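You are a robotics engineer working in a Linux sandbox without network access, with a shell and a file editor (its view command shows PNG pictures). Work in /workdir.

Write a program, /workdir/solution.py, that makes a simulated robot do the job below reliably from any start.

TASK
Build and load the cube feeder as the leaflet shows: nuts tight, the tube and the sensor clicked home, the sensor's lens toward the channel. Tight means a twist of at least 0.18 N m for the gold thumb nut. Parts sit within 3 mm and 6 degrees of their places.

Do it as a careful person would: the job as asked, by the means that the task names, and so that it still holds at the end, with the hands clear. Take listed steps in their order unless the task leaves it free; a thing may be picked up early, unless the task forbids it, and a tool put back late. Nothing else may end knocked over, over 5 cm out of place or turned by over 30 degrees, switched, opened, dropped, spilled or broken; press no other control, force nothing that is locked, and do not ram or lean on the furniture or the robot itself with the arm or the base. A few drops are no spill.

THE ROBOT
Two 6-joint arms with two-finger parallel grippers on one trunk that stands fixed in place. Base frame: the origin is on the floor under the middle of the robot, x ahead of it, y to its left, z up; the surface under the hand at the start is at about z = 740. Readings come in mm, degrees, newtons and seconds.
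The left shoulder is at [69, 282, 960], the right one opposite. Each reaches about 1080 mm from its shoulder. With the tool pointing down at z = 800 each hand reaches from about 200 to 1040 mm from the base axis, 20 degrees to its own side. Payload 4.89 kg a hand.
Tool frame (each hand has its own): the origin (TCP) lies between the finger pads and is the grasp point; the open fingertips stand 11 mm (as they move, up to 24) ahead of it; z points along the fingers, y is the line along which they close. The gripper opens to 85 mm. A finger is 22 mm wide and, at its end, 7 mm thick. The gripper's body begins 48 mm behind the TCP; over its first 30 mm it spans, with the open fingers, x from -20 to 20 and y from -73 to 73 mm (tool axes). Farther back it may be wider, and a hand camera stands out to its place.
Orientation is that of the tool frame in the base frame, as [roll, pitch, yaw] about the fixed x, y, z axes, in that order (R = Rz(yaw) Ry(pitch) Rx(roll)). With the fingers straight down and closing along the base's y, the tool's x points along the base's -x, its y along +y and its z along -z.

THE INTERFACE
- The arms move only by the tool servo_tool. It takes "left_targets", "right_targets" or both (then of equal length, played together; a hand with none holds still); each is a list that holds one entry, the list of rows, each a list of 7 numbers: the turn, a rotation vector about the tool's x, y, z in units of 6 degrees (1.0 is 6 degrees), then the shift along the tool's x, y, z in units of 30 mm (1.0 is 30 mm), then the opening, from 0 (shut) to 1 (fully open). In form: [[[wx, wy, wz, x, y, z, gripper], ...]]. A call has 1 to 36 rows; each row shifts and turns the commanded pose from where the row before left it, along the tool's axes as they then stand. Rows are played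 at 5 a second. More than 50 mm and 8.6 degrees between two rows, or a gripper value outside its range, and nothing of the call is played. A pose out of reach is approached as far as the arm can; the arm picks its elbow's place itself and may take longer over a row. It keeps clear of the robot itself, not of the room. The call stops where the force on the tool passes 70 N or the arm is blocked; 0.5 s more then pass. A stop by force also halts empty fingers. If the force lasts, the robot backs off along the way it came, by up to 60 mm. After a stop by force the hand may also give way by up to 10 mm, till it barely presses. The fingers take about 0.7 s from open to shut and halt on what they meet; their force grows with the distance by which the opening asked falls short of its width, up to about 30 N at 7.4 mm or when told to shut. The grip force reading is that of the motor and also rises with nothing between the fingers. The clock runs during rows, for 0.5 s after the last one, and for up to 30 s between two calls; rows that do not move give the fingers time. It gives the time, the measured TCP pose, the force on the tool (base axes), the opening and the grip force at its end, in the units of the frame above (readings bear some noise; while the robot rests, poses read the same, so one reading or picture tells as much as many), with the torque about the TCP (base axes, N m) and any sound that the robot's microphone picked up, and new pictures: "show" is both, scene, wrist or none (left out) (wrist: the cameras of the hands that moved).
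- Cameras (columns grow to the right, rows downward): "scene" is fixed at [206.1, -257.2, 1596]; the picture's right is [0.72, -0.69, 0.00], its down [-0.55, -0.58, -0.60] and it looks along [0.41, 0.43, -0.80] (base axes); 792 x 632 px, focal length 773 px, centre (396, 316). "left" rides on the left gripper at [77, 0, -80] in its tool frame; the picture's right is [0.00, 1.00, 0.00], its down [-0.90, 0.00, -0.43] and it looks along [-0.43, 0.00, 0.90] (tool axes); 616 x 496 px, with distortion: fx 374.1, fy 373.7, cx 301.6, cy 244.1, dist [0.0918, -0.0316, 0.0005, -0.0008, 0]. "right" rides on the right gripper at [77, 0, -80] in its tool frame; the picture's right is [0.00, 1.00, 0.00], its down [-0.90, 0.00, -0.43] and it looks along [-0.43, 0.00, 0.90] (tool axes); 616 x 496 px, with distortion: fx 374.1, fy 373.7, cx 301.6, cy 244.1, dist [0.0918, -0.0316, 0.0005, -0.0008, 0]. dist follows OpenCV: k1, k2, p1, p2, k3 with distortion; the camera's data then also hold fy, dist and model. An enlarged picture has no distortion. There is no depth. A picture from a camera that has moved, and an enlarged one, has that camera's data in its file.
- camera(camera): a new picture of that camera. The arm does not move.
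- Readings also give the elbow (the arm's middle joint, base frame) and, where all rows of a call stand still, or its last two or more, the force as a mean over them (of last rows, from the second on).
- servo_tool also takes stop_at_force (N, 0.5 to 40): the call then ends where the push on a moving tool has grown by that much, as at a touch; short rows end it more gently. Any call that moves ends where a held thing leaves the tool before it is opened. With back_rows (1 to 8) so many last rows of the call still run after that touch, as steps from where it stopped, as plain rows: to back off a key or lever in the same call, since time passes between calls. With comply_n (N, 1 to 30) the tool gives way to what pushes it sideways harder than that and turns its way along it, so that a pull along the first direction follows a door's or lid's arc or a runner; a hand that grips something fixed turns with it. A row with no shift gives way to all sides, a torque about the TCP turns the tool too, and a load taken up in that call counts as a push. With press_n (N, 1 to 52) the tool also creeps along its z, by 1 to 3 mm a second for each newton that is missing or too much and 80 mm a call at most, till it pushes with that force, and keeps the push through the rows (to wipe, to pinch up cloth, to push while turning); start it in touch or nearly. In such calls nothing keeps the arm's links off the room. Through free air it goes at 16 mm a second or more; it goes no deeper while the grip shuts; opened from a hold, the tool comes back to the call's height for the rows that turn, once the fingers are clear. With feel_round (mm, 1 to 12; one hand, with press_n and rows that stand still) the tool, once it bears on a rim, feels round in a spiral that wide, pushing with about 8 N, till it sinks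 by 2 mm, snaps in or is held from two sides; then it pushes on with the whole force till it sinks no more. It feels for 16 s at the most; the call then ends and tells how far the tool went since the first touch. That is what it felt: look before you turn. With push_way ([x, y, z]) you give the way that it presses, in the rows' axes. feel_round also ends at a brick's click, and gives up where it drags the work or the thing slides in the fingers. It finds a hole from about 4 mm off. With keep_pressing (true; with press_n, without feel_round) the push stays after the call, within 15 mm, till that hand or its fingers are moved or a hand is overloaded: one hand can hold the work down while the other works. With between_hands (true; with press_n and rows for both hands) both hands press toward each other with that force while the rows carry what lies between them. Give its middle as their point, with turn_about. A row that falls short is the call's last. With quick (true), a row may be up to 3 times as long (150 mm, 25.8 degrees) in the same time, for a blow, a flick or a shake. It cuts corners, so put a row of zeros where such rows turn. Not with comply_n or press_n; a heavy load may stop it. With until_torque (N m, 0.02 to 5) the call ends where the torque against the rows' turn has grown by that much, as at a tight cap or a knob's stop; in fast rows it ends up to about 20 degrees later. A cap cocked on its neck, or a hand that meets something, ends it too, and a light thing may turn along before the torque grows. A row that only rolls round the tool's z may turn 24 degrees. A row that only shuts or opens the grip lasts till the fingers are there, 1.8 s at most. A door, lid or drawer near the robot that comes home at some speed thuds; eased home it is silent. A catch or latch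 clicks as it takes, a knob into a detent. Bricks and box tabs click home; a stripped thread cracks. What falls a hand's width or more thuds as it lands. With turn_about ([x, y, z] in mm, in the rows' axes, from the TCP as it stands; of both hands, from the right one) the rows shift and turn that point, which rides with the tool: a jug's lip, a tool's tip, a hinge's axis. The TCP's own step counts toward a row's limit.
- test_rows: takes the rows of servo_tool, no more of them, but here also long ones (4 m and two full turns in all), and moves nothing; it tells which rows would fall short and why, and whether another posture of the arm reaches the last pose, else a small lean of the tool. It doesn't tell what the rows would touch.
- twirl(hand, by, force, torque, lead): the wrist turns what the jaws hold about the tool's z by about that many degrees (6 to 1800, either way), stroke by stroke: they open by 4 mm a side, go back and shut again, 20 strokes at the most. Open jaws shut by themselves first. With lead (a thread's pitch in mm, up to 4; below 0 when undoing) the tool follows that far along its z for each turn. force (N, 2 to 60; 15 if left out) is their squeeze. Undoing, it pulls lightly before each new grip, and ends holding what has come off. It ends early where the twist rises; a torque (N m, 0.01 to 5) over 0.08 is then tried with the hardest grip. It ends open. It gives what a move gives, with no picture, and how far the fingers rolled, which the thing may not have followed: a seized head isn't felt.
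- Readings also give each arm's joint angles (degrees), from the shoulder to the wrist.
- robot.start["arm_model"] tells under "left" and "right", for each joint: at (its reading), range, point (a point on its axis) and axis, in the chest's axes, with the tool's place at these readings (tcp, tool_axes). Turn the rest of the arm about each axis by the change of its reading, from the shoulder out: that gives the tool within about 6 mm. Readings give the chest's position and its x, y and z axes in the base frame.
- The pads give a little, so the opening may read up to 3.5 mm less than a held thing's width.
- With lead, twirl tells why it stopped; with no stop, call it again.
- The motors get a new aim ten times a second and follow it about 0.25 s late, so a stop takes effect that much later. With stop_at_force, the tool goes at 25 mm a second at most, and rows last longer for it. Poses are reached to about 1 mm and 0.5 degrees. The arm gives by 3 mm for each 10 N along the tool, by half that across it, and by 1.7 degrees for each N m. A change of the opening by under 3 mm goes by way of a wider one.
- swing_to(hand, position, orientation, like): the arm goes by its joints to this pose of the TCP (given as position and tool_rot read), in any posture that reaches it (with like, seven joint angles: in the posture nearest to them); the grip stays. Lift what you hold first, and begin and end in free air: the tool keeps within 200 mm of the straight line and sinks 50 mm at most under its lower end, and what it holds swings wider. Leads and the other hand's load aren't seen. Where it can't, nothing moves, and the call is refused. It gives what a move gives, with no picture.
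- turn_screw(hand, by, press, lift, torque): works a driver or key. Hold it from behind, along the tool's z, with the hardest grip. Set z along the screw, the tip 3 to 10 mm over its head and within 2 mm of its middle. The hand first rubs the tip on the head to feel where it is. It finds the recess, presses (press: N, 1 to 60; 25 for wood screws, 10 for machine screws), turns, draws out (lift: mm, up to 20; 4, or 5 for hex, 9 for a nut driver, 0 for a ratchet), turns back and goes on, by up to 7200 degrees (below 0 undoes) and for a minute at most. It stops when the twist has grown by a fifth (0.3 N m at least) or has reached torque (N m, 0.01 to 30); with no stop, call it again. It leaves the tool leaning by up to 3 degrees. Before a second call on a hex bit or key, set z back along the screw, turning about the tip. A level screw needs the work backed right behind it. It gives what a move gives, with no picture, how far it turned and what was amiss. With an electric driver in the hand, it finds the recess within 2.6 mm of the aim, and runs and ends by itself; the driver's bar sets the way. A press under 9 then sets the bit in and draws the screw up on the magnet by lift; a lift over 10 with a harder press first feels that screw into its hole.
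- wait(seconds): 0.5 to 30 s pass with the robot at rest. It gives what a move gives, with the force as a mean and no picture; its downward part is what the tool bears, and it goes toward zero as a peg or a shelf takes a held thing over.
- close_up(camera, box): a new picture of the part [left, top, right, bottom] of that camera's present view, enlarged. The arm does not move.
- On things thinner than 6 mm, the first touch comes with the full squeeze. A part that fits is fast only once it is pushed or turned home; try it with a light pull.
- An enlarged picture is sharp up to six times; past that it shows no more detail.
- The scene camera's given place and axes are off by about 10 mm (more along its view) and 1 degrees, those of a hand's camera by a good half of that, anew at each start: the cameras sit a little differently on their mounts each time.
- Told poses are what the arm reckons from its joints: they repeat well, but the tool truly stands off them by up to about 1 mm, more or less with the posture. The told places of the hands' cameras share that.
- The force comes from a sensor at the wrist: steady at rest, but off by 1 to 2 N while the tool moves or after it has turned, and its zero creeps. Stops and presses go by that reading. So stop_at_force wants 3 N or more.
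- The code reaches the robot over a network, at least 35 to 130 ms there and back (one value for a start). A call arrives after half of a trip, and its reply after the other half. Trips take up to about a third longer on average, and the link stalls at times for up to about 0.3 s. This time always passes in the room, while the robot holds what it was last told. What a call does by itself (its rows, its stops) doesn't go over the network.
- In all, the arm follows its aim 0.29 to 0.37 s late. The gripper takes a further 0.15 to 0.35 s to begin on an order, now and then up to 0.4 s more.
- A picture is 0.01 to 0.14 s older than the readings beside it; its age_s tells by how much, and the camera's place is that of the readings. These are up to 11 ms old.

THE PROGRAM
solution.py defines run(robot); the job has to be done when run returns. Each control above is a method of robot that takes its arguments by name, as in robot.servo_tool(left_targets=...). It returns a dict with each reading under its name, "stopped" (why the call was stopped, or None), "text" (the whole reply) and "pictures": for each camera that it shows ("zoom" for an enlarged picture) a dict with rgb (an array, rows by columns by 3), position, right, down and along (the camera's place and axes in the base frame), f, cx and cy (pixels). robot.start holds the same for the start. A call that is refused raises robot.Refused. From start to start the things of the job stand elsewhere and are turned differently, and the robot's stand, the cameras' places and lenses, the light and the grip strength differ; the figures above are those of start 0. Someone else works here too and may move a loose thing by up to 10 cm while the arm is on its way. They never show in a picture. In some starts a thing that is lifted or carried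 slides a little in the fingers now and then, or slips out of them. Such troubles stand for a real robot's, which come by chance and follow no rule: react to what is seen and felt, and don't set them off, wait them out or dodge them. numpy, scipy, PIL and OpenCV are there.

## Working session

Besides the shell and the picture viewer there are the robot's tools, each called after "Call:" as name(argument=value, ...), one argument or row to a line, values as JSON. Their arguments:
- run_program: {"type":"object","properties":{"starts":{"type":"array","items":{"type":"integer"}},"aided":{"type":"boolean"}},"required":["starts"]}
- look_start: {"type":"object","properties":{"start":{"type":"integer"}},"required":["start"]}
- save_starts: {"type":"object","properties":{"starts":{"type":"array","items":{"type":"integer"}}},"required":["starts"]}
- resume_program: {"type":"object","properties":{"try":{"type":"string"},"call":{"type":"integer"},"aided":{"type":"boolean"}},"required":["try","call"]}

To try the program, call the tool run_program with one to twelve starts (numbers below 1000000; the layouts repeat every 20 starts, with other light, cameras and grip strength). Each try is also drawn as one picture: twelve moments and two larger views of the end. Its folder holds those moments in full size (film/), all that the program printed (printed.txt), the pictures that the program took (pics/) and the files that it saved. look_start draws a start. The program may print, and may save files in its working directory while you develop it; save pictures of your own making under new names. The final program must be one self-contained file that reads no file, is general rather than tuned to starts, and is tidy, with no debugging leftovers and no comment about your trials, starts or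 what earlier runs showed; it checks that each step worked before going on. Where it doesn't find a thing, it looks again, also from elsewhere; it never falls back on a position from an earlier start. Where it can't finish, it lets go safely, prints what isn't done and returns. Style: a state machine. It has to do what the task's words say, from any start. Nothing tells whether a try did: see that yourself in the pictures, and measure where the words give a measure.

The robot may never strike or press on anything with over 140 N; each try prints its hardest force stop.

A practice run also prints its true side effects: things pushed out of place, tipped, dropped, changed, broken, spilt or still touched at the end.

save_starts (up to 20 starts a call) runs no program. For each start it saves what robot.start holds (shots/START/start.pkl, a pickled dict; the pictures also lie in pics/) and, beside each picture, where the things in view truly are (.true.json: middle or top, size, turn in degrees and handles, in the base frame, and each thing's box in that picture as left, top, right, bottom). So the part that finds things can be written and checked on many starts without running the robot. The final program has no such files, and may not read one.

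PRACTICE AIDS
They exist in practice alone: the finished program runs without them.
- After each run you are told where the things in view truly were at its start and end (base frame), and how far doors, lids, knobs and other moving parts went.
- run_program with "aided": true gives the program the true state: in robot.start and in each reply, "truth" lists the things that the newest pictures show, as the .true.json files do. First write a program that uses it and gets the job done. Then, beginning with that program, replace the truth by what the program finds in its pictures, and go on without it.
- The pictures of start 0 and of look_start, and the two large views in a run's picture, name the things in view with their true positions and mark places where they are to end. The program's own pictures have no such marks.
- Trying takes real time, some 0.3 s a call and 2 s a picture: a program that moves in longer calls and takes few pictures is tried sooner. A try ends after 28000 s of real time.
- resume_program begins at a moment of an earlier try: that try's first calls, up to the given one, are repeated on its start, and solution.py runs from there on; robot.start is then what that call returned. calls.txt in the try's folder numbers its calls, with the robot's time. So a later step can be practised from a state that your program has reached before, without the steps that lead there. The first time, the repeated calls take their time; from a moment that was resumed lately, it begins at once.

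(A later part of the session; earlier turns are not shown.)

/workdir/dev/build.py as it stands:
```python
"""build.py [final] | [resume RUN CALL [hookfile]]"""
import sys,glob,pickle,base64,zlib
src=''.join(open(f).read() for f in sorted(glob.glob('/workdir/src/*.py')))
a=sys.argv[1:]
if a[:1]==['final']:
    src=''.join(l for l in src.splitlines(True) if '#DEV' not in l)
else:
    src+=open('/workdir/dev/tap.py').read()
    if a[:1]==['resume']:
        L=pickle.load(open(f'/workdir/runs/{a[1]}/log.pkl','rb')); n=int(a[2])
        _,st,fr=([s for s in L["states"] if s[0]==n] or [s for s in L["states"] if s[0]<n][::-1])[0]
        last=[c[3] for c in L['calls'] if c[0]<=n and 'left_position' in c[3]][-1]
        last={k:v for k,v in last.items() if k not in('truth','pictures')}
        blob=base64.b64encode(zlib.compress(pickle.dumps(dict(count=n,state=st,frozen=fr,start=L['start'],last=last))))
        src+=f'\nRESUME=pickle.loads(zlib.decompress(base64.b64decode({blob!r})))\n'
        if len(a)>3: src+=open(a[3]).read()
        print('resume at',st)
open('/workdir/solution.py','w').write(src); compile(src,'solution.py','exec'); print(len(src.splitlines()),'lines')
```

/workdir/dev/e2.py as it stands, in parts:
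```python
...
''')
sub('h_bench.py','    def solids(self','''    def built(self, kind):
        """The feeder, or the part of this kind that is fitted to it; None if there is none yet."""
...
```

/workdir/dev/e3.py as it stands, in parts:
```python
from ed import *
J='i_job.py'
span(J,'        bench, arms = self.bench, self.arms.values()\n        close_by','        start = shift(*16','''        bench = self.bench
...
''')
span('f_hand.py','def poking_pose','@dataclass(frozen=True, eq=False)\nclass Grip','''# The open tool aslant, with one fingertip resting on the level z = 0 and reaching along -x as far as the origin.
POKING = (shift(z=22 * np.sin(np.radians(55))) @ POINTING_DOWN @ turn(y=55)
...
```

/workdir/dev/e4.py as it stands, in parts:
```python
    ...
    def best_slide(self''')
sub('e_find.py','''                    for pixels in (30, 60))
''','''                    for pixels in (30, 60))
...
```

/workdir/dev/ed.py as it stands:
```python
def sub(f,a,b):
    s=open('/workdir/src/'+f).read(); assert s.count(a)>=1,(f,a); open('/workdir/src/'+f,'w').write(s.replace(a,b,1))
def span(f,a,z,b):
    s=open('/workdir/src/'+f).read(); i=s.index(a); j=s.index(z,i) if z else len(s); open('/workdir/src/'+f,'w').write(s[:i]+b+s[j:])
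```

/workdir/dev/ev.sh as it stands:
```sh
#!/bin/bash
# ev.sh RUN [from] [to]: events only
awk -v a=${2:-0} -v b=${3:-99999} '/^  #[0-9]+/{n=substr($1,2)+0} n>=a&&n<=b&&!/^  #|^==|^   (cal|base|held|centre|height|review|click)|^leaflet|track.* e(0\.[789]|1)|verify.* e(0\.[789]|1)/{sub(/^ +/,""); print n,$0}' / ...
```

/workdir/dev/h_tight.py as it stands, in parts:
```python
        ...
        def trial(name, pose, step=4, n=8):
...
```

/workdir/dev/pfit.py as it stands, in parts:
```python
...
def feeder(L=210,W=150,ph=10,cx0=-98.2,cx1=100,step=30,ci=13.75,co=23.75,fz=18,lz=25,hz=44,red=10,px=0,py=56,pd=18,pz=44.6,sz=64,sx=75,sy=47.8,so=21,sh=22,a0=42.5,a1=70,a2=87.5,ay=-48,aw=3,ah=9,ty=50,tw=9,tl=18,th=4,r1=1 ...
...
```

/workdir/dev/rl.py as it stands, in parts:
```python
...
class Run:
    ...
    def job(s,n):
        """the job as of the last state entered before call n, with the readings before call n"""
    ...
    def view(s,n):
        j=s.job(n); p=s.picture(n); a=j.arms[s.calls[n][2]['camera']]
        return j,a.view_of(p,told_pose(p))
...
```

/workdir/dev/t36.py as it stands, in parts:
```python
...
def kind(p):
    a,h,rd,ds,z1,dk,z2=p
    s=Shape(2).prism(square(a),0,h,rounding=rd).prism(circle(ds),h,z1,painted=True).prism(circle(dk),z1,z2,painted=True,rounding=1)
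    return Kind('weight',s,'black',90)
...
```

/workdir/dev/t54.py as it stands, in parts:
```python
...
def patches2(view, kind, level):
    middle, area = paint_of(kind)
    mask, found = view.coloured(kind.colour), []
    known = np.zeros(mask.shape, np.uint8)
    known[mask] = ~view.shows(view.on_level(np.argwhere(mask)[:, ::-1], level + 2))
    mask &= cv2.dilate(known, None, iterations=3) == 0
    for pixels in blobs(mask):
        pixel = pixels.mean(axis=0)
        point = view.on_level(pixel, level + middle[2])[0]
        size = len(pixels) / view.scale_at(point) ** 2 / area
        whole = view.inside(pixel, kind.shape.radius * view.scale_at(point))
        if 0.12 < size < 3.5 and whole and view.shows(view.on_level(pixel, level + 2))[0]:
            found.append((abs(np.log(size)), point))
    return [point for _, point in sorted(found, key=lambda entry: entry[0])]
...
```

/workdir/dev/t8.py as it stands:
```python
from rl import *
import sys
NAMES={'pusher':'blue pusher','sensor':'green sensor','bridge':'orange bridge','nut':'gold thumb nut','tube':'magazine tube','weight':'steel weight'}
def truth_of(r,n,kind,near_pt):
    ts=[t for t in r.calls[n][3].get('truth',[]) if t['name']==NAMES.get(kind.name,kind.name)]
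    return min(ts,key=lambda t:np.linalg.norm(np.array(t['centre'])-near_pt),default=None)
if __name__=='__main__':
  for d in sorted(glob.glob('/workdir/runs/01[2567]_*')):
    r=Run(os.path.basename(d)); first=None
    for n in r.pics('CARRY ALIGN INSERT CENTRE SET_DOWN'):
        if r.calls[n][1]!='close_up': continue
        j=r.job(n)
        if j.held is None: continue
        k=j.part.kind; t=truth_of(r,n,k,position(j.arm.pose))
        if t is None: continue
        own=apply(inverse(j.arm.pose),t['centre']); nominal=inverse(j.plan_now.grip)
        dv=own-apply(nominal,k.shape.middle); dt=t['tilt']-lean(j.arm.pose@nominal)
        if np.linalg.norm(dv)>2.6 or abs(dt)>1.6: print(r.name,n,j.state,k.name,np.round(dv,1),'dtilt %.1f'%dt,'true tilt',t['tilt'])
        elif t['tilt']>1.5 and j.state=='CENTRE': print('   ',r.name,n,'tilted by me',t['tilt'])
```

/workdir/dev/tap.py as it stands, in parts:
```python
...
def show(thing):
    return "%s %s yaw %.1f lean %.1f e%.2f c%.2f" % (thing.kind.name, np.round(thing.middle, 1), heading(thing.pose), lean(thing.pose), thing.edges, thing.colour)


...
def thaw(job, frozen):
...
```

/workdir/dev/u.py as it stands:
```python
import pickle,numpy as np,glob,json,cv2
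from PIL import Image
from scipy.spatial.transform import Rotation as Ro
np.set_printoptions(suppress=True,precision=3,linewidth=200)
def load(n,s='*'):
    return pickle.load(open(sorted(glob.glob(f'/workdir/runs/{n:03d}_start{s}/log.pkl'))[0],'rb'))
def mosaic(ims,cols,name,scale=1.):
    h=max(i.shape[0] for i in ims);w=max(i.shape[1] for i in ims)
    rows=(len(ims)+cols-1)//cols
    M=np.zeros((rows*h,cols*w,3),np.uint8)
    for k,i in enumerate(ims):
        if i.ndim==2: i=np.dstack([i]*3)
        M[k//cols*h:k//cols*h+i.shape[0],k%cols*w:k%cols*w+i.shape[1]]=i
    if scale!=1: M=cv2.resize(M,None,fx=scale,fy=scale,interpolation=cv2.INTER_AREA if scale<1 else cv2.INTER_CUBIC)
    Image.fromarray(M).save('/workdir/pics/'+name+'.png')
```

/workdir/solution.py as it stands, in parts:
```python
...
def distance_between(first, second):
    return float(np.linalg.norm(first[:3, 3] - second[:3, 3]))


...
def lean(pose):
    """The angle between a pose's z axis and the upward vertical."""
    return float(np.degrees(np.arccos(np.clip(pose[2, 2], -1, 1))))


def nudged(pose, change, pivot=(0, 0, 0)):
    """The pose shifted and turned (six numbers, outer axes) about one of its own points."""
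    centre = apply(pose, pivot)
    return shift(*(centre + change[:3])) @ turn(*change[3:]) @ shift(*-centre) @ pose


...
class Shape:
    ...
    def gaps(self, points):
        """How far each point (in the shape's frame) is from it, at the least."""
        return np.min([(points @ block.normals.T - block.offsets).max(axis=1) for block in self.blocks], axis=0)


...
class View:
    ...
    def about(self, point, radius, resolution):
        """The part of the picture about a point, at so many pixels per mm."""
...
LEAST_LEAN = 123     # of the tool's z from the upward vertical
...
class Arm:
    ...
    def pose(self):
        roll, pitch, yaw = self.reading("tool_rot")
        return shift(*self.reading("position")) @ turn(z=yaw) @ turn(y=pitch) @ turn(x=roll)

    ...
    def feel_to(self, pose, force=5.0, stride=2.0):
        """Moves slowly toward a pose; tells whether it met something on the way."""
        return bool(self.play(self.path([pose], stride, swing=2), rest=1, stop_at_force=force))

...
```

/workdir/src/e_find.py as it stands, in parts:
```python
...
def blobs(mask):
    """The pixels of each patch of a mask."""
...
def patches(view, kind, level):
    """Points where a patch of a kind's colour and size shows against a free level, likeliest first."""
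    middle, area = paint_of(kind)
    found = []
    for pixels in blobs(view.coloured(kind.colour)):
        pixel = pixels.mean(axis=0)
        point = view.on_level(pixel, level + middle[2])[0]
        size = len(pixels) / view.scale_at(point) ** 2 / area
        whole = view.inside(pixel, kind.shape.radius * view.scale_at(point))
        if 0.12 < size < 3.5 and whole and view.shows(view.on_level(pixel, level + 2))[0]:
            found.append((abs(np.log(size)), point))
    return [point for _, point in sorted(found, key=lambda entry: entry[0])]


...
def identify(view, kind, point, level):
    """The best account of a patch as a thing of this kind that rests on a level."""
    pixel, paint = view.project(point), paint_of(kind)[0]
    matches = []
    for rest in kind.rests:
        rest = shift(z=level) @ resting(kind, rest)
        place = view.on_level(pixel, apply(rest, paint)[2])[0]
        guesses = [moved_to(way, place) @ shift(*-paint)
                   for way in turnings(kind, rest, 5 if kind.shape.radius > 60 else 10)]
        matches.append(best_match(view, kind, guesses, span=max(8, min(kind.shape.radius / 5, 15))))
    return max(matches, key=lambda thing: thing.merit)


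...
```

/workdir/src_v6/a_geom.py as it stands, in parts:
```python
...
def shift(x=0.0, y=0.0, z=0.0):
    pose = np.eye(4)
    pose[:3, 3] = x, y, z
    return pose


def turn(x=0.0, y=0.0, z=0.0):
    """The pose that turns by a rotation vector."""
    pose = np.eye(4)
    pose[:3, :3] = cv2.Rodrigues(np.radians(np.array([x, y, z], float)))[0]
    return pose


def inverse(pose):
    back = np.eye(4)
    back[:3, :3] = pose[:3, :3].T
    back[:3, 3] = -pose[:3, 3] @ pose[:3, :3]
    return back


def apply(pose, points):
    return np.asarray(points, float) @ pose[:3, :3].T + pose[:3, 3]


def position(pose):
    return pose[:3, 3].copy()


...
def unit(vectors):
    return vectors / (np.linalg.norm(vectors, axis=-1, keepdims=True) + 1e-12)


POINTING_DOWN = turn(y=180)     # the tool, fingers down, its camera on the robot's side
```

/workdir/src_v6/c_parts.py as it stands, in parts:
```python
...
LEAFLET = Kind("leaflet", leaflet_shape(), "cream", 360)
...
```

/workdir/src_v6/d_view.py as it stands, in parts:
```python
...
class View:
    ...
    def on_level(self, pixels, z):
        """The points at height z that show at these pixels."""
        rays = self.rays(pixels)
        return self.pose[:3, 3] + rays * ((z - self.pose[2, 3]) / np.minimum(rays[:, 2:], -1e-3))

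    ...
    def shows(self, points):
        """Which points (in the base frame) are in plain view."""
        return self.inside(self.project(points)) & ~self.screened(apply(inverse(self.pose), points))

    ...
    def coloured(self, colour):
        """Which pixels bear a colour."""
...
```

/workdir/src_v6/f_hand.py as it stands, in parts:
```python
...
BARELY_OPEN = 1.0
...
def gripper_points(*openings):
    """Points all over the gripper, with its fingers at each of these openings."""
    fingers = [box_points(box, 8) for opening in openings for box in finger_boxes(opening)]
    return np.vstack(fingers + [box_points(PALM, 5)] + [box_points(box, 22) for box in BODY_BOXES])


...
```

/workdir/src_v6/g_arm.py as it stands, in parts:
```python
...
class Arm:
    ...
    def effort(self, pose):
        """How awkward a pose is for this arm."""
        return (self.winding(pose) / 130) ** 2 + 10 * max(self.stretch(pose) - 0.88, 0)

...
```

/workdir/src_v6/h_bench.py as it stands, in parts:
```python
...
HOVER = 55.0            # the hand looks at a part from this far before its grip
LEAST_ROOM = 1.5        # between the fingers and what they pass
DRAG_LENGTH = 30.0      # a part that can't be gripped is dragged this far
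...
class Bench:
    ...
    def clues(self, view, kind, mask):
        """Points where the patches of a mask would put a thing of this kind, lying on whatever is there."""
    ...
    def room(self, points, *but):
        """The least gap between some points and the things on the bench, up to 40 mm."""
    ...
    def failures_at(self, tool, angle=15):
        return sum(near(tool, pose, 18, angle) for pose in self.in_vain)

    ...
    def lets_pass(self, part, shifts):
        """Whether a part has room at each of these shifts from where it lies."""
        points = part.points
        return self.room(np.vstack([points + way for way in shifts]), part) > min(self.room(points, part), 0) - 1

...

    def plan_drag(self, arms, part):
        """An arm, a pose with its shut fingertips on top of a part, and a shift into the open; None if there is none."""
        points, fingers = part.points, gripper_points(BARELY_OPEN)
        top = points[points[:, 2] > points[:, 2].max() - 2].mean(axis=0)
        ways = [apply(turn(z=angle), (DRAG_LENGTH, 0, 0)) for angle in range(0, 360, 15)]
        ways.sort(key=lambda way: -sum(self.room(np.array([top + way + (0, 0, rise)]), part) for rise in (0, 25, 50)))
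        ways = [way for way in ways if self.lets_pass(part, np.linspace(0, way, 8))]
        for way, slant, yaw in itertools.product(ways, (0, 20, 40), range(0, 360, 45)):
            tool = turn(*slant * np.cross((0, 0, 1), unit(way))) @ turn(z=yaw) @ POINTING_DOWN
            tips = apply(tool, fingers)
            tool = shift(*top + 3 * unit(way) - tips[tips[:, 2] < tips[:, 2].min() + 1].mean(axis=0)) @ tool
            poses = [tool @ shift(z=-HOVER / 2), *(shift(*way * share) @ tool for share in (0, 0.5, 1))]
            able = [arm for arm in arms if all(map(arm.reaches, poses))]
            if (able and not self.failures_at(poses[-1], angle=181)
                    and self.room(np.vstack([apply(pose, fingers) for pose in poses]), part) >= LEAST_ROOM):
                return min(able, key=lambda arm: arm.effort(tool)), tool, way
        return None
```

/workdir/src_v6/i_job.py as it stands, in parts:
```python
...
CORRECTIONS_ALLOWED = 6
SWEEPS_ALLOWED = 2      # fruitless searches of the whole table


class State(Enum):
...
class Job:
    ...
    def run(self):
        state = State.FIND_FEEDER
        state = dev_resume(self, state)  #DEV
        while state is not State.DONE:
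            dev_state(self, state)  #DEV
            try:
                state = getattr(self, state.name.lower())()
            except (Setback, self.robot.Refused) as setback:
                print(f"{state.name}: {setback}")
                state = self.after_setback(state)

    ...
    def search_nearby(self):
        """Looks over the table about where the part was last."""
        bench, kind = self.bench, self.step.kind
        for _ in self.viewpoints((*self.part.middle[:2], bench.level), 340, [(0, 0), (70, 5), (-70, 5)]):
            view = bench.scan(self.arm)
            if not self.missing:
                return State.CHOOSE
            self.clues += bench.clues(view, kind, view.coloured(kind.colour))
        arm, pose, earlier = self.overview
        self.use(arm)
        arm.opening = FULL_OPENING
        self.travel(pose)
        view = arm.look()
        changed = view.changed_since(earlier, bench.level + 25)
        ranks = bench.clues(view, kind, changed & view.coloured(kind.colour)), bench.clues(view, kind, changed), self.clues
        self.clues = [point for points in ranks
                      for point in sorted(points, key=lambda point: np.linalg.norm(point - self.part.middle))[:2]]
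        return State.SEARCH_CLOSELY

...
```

```bash
cd /workdir/dev; python - <<'E'
from ed import *
sub('e_find.py','''    found = []
    for pixels in blobs(view.coloured(kind.colour)):
        pixel = pixels.mean(axis=0)''','''    mask, found = view.coloured(kind.colour), []
    if kind.colour == LEAFLET.colour and mask.any():    # such a patch may run into the leaflet or the feeder's plate
        known = np.zeros(mask.shape, np.uint8)
        known[mask] = ~view.shows(view.on_level(np.argwhere(mask)[:, ::-1], level + 2))
        mask &= cv2.dilate(known, None, iterations=3) == 0
    for pixels in blobs(mask):
        pixel = pixels.mean(axis=0)''')
E
./ev.sh 037_start69 | tail -24; ls ../runs/037_start69/film | tail -3; ls ../runs/037_start69/pics/*.png | sort -V | tail -5
```

```text
798 located pink cube [737 14 766] y-1.0 L21 e0.36 c0.21 -1.69 749
798 located pink cube [740 22 785] y-4.3 L28 e0.25 c0.44 3.98 768
798 located pink cube [746 38 762] y81 L1.3 e0.99 c0.93 -1.61 749
798 DRAG: the pink cube can't be got at
813 clue [748 28 764] 3
813 located pink cube [734 19 790 ] y8.8 L29 e0.30 c0.31 1.33 770
813 located pink cube [742 18 759] y80 L18 e0.40 c0.33 -4.19 742
813 located pink cube [742 22 785] y-8.5 L32 e0.27 c0.46 1.97 767
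813 located pink cube [746 38 762] y81 L2.0 e0.97 c0.93 -1.09 749
813 DRAG: the pink cube can't be got at
828 clue [748 28 764] 3
828 located pink cube [740 23 785] y81 L33 e0.29 c0.45 2.42 768
828 located pink cube [740 21 786] y83 L26 e0.26 c0.43 3.57 768
828 located pink cube [742 21 786] y-8.3 L28 e0.30 c0.44 2.12 768
828 located pink cube [746 38 762] y81 L1.7 e0.93 c0.93 -1.29 749
828 DRAG: the pink cube can't be got at
843 clue [748 28 764] 3
843 located pink cube [742 24 760] y73 L39 e0.33 c0.46 -2.90 742
843 located pink cube [741 23 785] y-7.5 L34 e0.26 c0.46 2.69 767
843 located pink cube [742 21 786] y-8.5 L28 e0.29 c0.45 2.61 768
843 located pink cube [746 38 762 ] y81 L0.4 e0.93 c0.93 -1.40 749
843 DRAG: the pink cube can't be got at
843 FAILED pink cube in the tube
843 not done: pink cube in the tube; weight on the cubes
09_1783s.png
10_2093s.png
11_2506s.png
../runs/037_start69/pics/899_left.png
../runs/037_start69/pics/901_left.png
../runs/037_start69/pics/903_zoom.png
../runs/037_start69/pics/905_zoom.png
../runs/037_start69/pics/907_zoom.png
```

```bash
cd /workdir/dev; python - <<'E'
from u import *
mosaic([np.array(Image.open(f'/workdir/runs/037_start69/pics/{n}.png'))[...,:3] for n in ('903_zoom','905_zoom','907_zoom')],3,'a',0.6)
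E
cat > t55.py <<'E'
from t8 import *
r=Run('037_start69'); st=[s for s in r.L['states'] if s[1]=='DRAG'][-1]
j=r.job(st[0]+1); thaw(j,st[2]); b=j.bench; part=j.part
print(np.round(inverse(b.feeder.pose)@part.pose,2), len(b.in_vain))
points, fingers = part.points, gripper_points(BARELY_OPEN)
top = points[points[:, 2] > points[:, 2].max() - 2].mean(axis=0)
for a in range(0,360,15):
    way=apply(turn(z=a),(30,0,0))
    ok=b.lets_pass(part,np.linspace(0,way,8))
    best=[]
    for slant,yaw in itertools.product((0,20,40),range(0,360,45)):
        tool = turn(*slant * np.cross((0, 0, 1), unit(way))) @ turn(z=yaw) @ POINTING_DOWN
        tips = apply(tool, fingers)
        tool = shift(*top + 3 * unit(way) - tips[tips[:, 2] < tips[:, 2].min() + 1].mean(axis=0)) @ tool
        poses = [tool @ shift(z=-HOVER / 2), *(shift(*way * share) @ tool for share in (0, 0.5, 1))]
        able = [arm.name for arm in j.arms.values() if all(map(arm.reaches, poses))]
        best.append((round(float(b.room(np.vstack([apply(pose, fingers) for pose in poses]), part)),1),slant,yaw,able))
    print(a,ok,sorted(best)[::-1][:2] if ok else '')
E
python t55.py
```

```text
[[-0.99 -0.15  0.   21.34]
 [ 0.15 -0.99 -0.01 50.99]
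 [ 0.   -0.01  1.    9.11]
 [ 0.    0.    0.    1.  ]] 0
0 True [(-3.2, 0, 270, ['left', 'right']), (-3.2, 0, 90, ['left', 'right'])]
15 False 
30 False 
45 False 
60 False 
75 False 
90 False 
105 False 
120 False 
135 False 
150 False 
165 False 
180 False 
195 False 
210 False 
225 False 
240 True [(-3.2, 0, 270, ['left', 'right']), (-3.2, 0, 225, ['left', 'right'])]
255 True [(-3.2, 0, 270, ['left', 'right']), (-3.2, 0, 180, ['right'])]
270 True [(-2.8, 20, 180, ['left']), (-2.8, 20, 0, ['left', 'right'])]
285 True [(-3.2, 0, 270, ['left', 'right']), (-3.2, 0, 180, ['right'])]
300 True [(-3.2, 0, 270, ['left', 'right']), (-3.2, 0, 180, ['right'])]
315 True [(-3.2, 0, 270, ['left', 'right']), (-3.2, 0, 180, ['right'])]
330 True [(-3.2, 0, 270, ['left', 'right']), (-3.2, 0, 90, ['left', 'right'])]
345 True [(-3.2, 0, 270, ['left', 'right']), (-3.2, 0, 90, ['left', 'right'])]
```

View /workdir/pics/a.png

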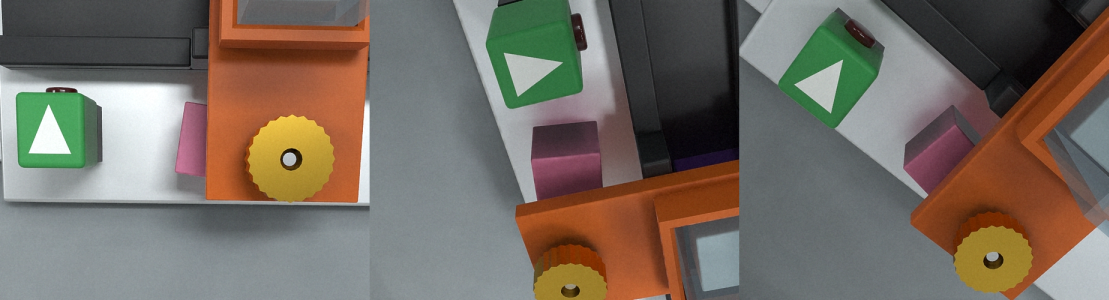

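```bash
cd /workdir/dev; python - <<'E'
from ed import *
span('h_bench.py','    def plan_drag(',None,'''    def plan_drag(self, arms, part):
        """An arm, a pose with its shut fingertips on top of a part, and a shift into the open; else None."""
        points, fingers = part.points, gripper_points(BARELY_OPEN)
        rim = points[points[:, 2] > points[:, 2].max() - 2]
        top = rim.mean(axis=0)
        ways = [apply(turn(z=angle), (DRAG_LENGTH, 0, 0)) for angle in range(0, 360, 15)]
        ways.sort(key=lambda way: -sum(self.room(np.array([top + way + (0, 0, rise)]), part) for rise in (0, 25, 50)))
        ways = [way for way in ways if self.lets_pass(part, np.linspace(0, way, 8))]
        touches = [(top + 3 * unit(way), way, slant) for way in ways for slant in (0, 20, 40)]
        touches += sorted(((point, way, 0) for point in rim[::len(rim) // 16 + 1] for way in ways),
                          key=lambda touch: np.linalg.norm(touch[0] - top) + (touch[0] - top) @ unit(touch[1]))
        for (point, way, slant), yaw in itertools.product(touches, range(0, 360, 45)):
            tool = turn(*slant * np.cross((0, 0, 1), unit(way))) @ turn(z=yaw) @ POINTING_DOWN
            tips = apply(tool, fingers)
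            tool = shift(*point - tips[tips[:, 2] < tips[:, 2].min() + 1].mean(axis=0)) @ tool
            poses = [tool @ shift(z=-HOVER / 2), *(shift(*way * share) @ tool for share in (0, 0.5, 1))]
            able = [arm for arm in arms if all(map(arm.reaches, poses))]
            if (able and not self.failures_at(poses[-1], angle=181)
                    and self.room(np.vstack([apply(pose, fingers) for pose in poses]), part) >= LEAST_ROOM):
                return min(able, key=lambda arm: arm.effort(tool)), tool, way
        return None


''')
E
cat > t55.py <<'E'
from t8 import *
import time
r=Run('037_start69'); sts=[s for s in r.L['states'] if s[1]=='DRAG']; print([s[0] for s in sts])
for st in sts[-13:-10]:
    j=r.job(st[0]+1); thaw(j,st[2]); b=j.bench; part=j.part; t=time.time()
    p=b.plan_drag(j.arms.values(),part); print(st[0],part.kind.name,time.time()-t, p and (p[0].name,np.round(position(inverse(b.feeder.pose)@p[1]),1),np.round(p[2])))
E
python t55.py; cat tap.py | sed -n 1,200p | grep -n "HOOK\|_run\|RESUME"
```

```text
[274, 289, 304, 679, 694, 709, 724, 739, 754, 769, 784, 799, 814, 829, 844]
304 nut 7.421473264694214 ('right', array([ 46.4, -44. ,  48.6]), array([-29.,   8.,   0.]))
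679 pink cube 8.242075443267822 None
694 pink cube 8.304196834564209 None
7:RESUME = None
8:HOOK = None
72:    if RESUME is None: return state
73:    thaw(job, RESUME["frozen"])
75:    return (HOOK(job) if HOOK else None) or State[RESUME["state"]]
87:        if RESUME:
88:            self.count = RESUME["count"]
89:            self.start = {**RESUME["start"], **RESUME["last"], **robot.start}
90:            self.start["pictures"] = {k: {**p, "rgb": np.zeros(p["rgb"], np.uint8)} for k, p in RESUME["start"]["pictures"].items()}
109:_run = run
118:            _run(tap)
```

```bash
cd /workdir/dev; python - <<'E'
from ed import *
sub('h_bench.py','''        touches += sorted(((point, way, 0) for point in rim[::len(rim) // 16 + 1] for way in ways),
                          key=lambda touch: np.linalg.norm(touch[0] - top) + (touch[0] - top) @ unit(touch[1]))
''','''        brinks = [point + beyond * unit(point - top) for point in rim[::len(rim) // 16 + 1] for beyond in (0, 4.5)]
        touches += sorted(((point, way, 0) for point in brinks for way in ways),
                          key=lambda touch: np.linalg.norm(touch[0] - top) + (touch[0] - top) @ unit(touch[1]))
''')
E
python t55.py; grep -n "^== \(CHOOSE\|PLAN\|DRAG\)" ../runs/037_start69/trace.txt | awk -F@ '$2+0>670' | head -4
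```

```text
[274, 289, 304, 679, 694, 709, 724, 739, 754, 769, 784, 799, 814, 829, 844]
304 nut 10.375261306762695 ('right', array([ 46.4, -44. ,  48.6]), array([-29.,   8.,   0.]))
679 pink cube 9.388659715652466 ('right', array([38.9, 55. , 58.4]), array([30.,  0.,  0.]))
694 pink cube 7.785264492034912 ('right', array([38. , 46.8, 58.3]), array([30.,  0.,  0.]))
898:== CHOOSE @679 pink cube
899:== PLAN @679 pink cube
900:== DRAG @679 pink cube
904:== CHOOSE @680 pink cube
```

```bash
cd /workdir; python dev/build.py resume 037_start69 679
```

```text
resume at CHOOSE
2249 lines
```

Call:
resume_program(
  try="037_start69",
  call=679,
  aided=true,
)

```text
start 69: the program ran to its end; ended at 2086 s after 112 calls; force stops 0; side effects: none; picture: runs/038_start69/film.png
truly, at the start (base frame, mm): blue pusher middle [663.0, 299.0, 765.0], turned -5.0 degrees; orange bridge middle [855.0, 403.0, 751.0], turned -155.0 degrees; purple cube middle [814.0, -152.0, 752.0], turned 92.0 degrees; white cube middle [529.0, 0.0, 752.0], turned -6.0 degrees; pink cube middle [806.0, -28.0, 752.0], turned 36.0 degrees; steel weight middle [549.0, -149.0, 762.0], turned -93.0 degrees; gold thumb nut middle [706.0, -279.0, 747.0], turned -51.0 degrees; gold thumb nut middle [895.0, -281.0, 747.0], turned -113.0 degrees; magazine tube middle [639.0, -111.0, 771.0], turned 85.0 degrees; green sensor middle [486.0, 109.0, 762.0], turned -139.0 degrees; sensor stand middle [665.0, 405.0, 748.0], turned -90.0 degrees; feeder leaflet middle [976.0, 83.0, 873.0], turned -91.0 degrees
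truly, at the end (base frame, mm): orange bridge middle [695.0, 61.0, 796.0], turned 90.0 degrees; purple cube middle [694.0, 61.0, 770.0], turned -91.0 degrees; white cube middle [694.0, 60.0, 795.0], turned 90.0 degrees; pink cube middle [696.0, 60.0, 820.0], turned -179.0 degrees; steel weight middle [696.0, 60.0, 855.0], turned -91.0 degrees; gold thumb nut middle [639.0, 60.0, 800.0], turned 18.0 degrees; gold thumb nut middle [751.0, 60.0, 800.0], turned -89.0 degrees; magazine tube middle [695.0, 61.0, 824.0], turned 0.0 degrees; sensor stand middle [665.0, 405.0, 748.0], turned -90.0 degrees; scrap tray middle [715.0, 600.0, 751.0], turned -93.0 degrees; black thumb nut middle [575.0, 745.0, 747.0], turned 90.0 degrees
done 2 real 213 s {'servo_tool': 137, 'camera': 15, 'close_up': 18}
```

```bash
cd /workdir; dev/ev.sh 038_start69 | head -20; python dev/build.py resume 037_start68 564
```

```text
 drag right [30 0. 0.] 0
700 clue [755 27 764] 3
700 located pink cube [753 38 762] y83 L1.5 e0.88 c0.92 -0.95 749
700 drag right [ 21 -21 0.] 0
709 seen pink cube [769 29 752] y-2.8 L0.0 e0.79 c0.98 0.5
714 seen pink cube [766 27 752] y-2.7 L0.0 e0.64 c0.98 0.62
719 clue [766 27 752] 2
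719 located pink cube [765 29 763] y86 L0.7 e0.98 c0.93 0.21 750
719 plan right pitch 30 leans 30 30 flaw 2.0 w 25 o 49 to 0 relay [ -1. -15 26]
735 seen pink cube [461 0.4 752] y44 L0.0 e0.85 c0.98 1.0
735 plan left pitch 0 leans 0 0 flaw 0.0 w 25 o 49 to 0 
757 verify face 0.87
757 done: pink cube in the tube
763 foot -1.19
763 plan left pitch 0 leans 0 0 flaw 0.0 w 16 o 40 to 0 
782 done: weight on the cubes
788 foot -1.39
resume at CHOOSE
2249 lines
```

Call:
resume_program(
  try="037_start68",
  call=564,
  aided=true,
)

```text
start 68: the program ran to its end; ended at 1708 s after 88 calls; force stops 0; side effects: none; picture: runs/039_start68/film.png
truly, at the start (base frame, mm): blue pusher middle [649.0, 339.0, 765.0], turned 116.0 degrees; orange bridge middle [812.0, 396.0, 751.0], turned -178.0 degrees; purple cube middle [656.0, -291.0, 752.0], turned -72.0 degrees; white cube middle [861.0, 208.0, 752.0], turned -47.0 degrees; pink cube middle [491.0, -97.0, 752.0], turned 98.0 degrees; steel weight middle [700.0, -37.0, 762.0], turned 63.0 degrees; gold thumb nut middle [676.0, -95.0, 747.0], turned 52.0 degrees; gold thumb nut middle [591.0, -98.0, 747.0], turned -180.0 degrees; magazine tube middle [734.0, -158.0, 771.0], turned -145.0 degrees; green sensor middle [851.0, 288.0, 762.0], turned -11.0 degrees; sensor stand middle [715.0, 455.0, 748.0], turned -90.0 degrees
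truly, at the end (base frame, mm): blue pusher middle [745.0, 159.0, 783.0], turned -91.0 degrees; orange bridge middle [745.0, 110.0, 796.0], turned 90.0 degrees; purple cube middle [745.0, 111.0, 770.0], turned 0.0 degrees; white cube middle [745.0, 110.0, 795.0], turned -89.0 degrees; pink cube middle [746.0, 109.0, 820.0], turned 178.0 degrees; steel weight middle [745.0, 111.0, 855.0], turned 91.0 degrees; gold thumb nut middle [801.0, 110.0, 800.0], turned -69.0 degrees; gold thumb nut middle [689.0, 110.0, 800.0], turned 126.0 degrees; magazine tube middle [745.0, 110.0, 824.0], turned -180.0 degrees; green sensor middle [793.0, 35.0, 772.0], turned -89.0 degrees; sensor stand middle [715.0, 455.0, 748.0], turned -90.0 degrees
done 3 real 118 s {'servo_tool': 82, 'camera': 14, 'close_up': 15}
```

```bash
cd /workdir; cp -r src src_v7; python dev/build.py final; awk 'length>120{print FILENAME": "FNR": "length}' solution.py | wc -l; awk 'length>120{print FNR": "length": "$0}' solution.py; python -m pyflakes solution.py 2>&1 | head; python - <<'E'
import ast,re,collections
s=open('/workdir/solution.py').read(); t=ast.parse(s)
words=collections.Counter(re.findall(r'[A-Za-z_]\w*',s))
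states={m.lower() for m in re.findall(r'^    ([A-Z_]+) = auto\(\)',s,re.M)}
for n in ast.walk(t):
    names=[]
    if isinstance(n,(ast.FunctionDef,ast.ClassDef)): names=[n.name]
    elif isinstance(n,ast.alias): names=[n.asname or n.name]
    elif isinstance(n,ast.Name) and isinstance(n.ctx,ast.Store): names=[n.id]
    elif isinstance(n,ast.Attribute) and isinstance(n.ctx,ast.Store): names=[n.attr]
    for x in names:
        if words[x]<2 and x not in states: print('unused',x,getattr(n,'lineno',''))
for f in ast.walk(t):
    if isinstance(f,ast.FunctionDef):
        st={n.id for n in ast.walk(f) if isinstance(n,ast.Name) and isinstance(n.ctx,ast.Store)}|{a.arg for a in f.args.args}
        ld={n.id for n in ast.walk(f) if isinstance(n,ast.Name) and isinstance(n.ctx,ast.Load)}
        u=st-ld-{'_','self'}
        if u: print('unused local',f.name,u)
E
grep -n "print(" solution.py; grep -n -i "truth\|trial\|debug\|open(\|start " solution.py | head -20
```

```text
2096 lines
8
797: 124:     guesses = [nudged(start, np.array([0, 0, 0, 0, swing, 0]), pivot) for start in sunk[::2] for swing in range(-30, 31, 6)]
866: 121:     coarse, fine = ([view.about(point, 2 * shape.radius + 25, max(pixels / shape.radius, pixels / 50)) for view in views]
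898: 121:     """How far toward the outlet of its seat the first cube stands, by its foot on the floor; None if it doesn't show."""
943: 123:             boxes.append((-width, width, *sorted((side * (half + inner), side * (half + outer))), tip - back, tip - front))
1006: 121:     return [grip for grip in grips if kind.shape.gaps(apply(grip.pose, gripper_points(round(grip.width) + 2))).min() > 0]
1375: 121:         options = sorted(((grip.flaw + (360 - lean(part.pose @ grip.pose) - lean(target @ grip.pose)) / 12, grip, target)
1814: 123:         ranks = bench.clues(view, kind, changed & view.coloured(kind.colour)), bench.clues(view, kind, changed), self.clues
1905: 123:         if arm.feel_to(part.pose @ grip.pose, force=6, stride=5) and distance_between(arm.pose, part.pose @ grip.pose) > 2:
python3.13: No module named pyflakes
1517:                print(f"{state.name}: {setback}")
1664:            print(f"not right: the {kind.name} stays off its place")
1753:            print("CHECK_CUBE: the first cube doesn't show now")
1764:            print("NUDGE_CUBE: the first cube is off its place, and can't be got at now")
1786:            print(f"the {self.step.kind.name} doesn't show anywhere")
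1943:            print(f"ALIGN: the {self.part.kind.name} has shifted in the fingers")
1978:        print("CLICK: the tube didn't click, so it is turned over")
2059:            print(f"VERIFY: the {step.kind.name} is not at its seat")
2063:            print(f"VERIFY: the {step.kind.name} is not home")
2067:        print(f"done: {self.steps.pop(0).title}")
2081:        print("not done: " + "; ".join(step.title for step in self.steps))
131:            self._edges.append([*(start + share * (end - start)), *unit(end - start),
639:    frame. The numbers start at zero and are expected within about spread of it (zero holds one fixed).
797:    guesses = [nudged(start, np.array([0, 0, 0, 0, swing, 0]), pivot) for start in sunk[::2] for swing in range(-30, 31, 6)]
799:    straight = max((fitted(start, SLIDING) for start in sunk), key=likelihood)
800:    swung = max((fitted(start, SWINGING) for _, start in ranked[:4]), key=likelihood)
914:    trials = []
921:        trials.append((merits.max(), shift(*feet[merits.argmax()]) @ turn(z=angle)))
922:    merit, pose = max(trials, key=lambda trial: trial[0])
1153:        start = self.pose
1767:        start = shift(*16 * bench.feeder.pose[:3, 0]) @ poke
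```

```bash
cd /workdir/dev; python - <<'E'
from ed import *
sub('e_find.py','''    guesses = [nudged(start, np.array([0, 0, 0, 0, swing, 0]), pivot) for start in sunk[::2] for swing in range(-30, 31, 6)]
''','''    guesses = [nudged(start, np.array([0, 0, 0, 0, swing, 0]), pivot)
               for start in sunk[::2] for swing in range(-30, 31, 6)]
''')
sub('e_find.py','''    coarse, fine = ([view.about(point, 2 * shape.radius + 25, max(pixels / shape.radius, pixels / 50)) for view in views]
''','''    coarse, fine = ([view.about(point, 2 * shape.radius + 25, pixels / min(shape.radius, 50)) for view in views]
''')
sub('e_find.py','''"""How far toward the outlet of its seat the first cube stands, by its foot on the floor; None if it doesn't show."""''','''"""How far toward the outlet of its seat the first cube's foot meets the floor; None if it doesn't show."""''')
sub('e_find.py','''    trials = []
''','''    matches = []
''')
sub('e_find.py','trials.append((merits','matches.append((merits')
sub('e_find.py','max(trials, key=lambda trial: trial[0])','max(matches, key=lambda match: match[0])')
sub('f_hand.py','''            boxes.append((-width, width, *sorted((side * (half + inner), side * (half + outer))), tip - back, tip - front))
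''','''            across = sorted((side * (half + inner), side * (half + outer)))
            boxes.append((-width, width, *across, tip - back, tip - front))
''')
sub('f_hand.py','''    return [grip for grip in grips if kind.shape.gaps(apply(grip.pose, gripper_points(round(grip.width) + 2))).min() > 0]
''','''    return [grip for grip in grips
            if kind.shape.gaps(apply(grip.pose, gripper_points(round(grip.width) + 2))).min() > 0]
''')
sub('h_bench.py','''        options = sorted(((grip.flaw + (360 - lean(part.pose @ grip.pose) - lean(target @ grip.pose)) / 12, grip, target)
                          for grip in grips if lean(part.pose @ grip.pose) > LEAST_LEAN
                          for target in targets[targets[:, 2] @ grip.pose[:, 2] < np.cos(np.radians(LEAST_LEAN))]),
                         key=lambda option: option[0])
''','''        options = [(grip.flaw + (360 - lean(part.pose @ grip.pose) - lean(target @ grip.pose)) / 12, grip, target)
                   for grip in grips if lean(part.pose @ grip.pose) > LEAST_LEAN
                   for target in targets[targets[:, 2] @ grip.pose[:, 2] < np.cos(np.radians(LEAST_LEAN))]]
        options.sort(key=lambda option: option[0])
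''')
sub('i_job.py','''        ranks = bench.clues(view, kind, changed & view.coloured(kind.colour)), bench.clues(view, kind, changed), self.clues
''','''        ranks = [bench.clues(view, kind, mask) for mask in (changed & view.coloured(kind.colour), changed)]
''')
sub('i_job.py','for points in ranks\n','for points in (*ranks, self.clues)\n')
sub('i_job.py','''        if arm.feel_to(part.pose @ grip.pose, force=6, stride=5) and distance_between(arm.pose, part.pose @ grip.pose) > 2:
''','''        touched = arm.feel_to(part.pose @ grip.pose, force=6, stride=5)
        if touched and distance_between(arm.pose, part.pose @ grip.pose) > 2:
''')
sub('i_job.py','''            except (Setback, self.robot.Refused) as setback:
''','''            except (Setback, self.robot.Refused, *FITTING_ERRORS) as setback:
''')
sub('i_job.py','''SWEEPS_ALLOWED = 2      # fruitless searches of the whole table
''','''SWEEPS_ALLOWED = 2      # fruitless searches of the whole table
FITTING_ERRORS = (ValueError, IndexError, cv2.error)    # from a picture that gives a fit nothing to go by
''')
E
cd ..; python dev/build.py final;  awk 'length>120{print FNR": "length": "$0}' solution.py; grep -l Traceback runs/03*/printed.txt runs/03*/trace.txt 2>/dev/null | head; cp solution.py dev/final_040.py
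```

```text
2101 lines
```

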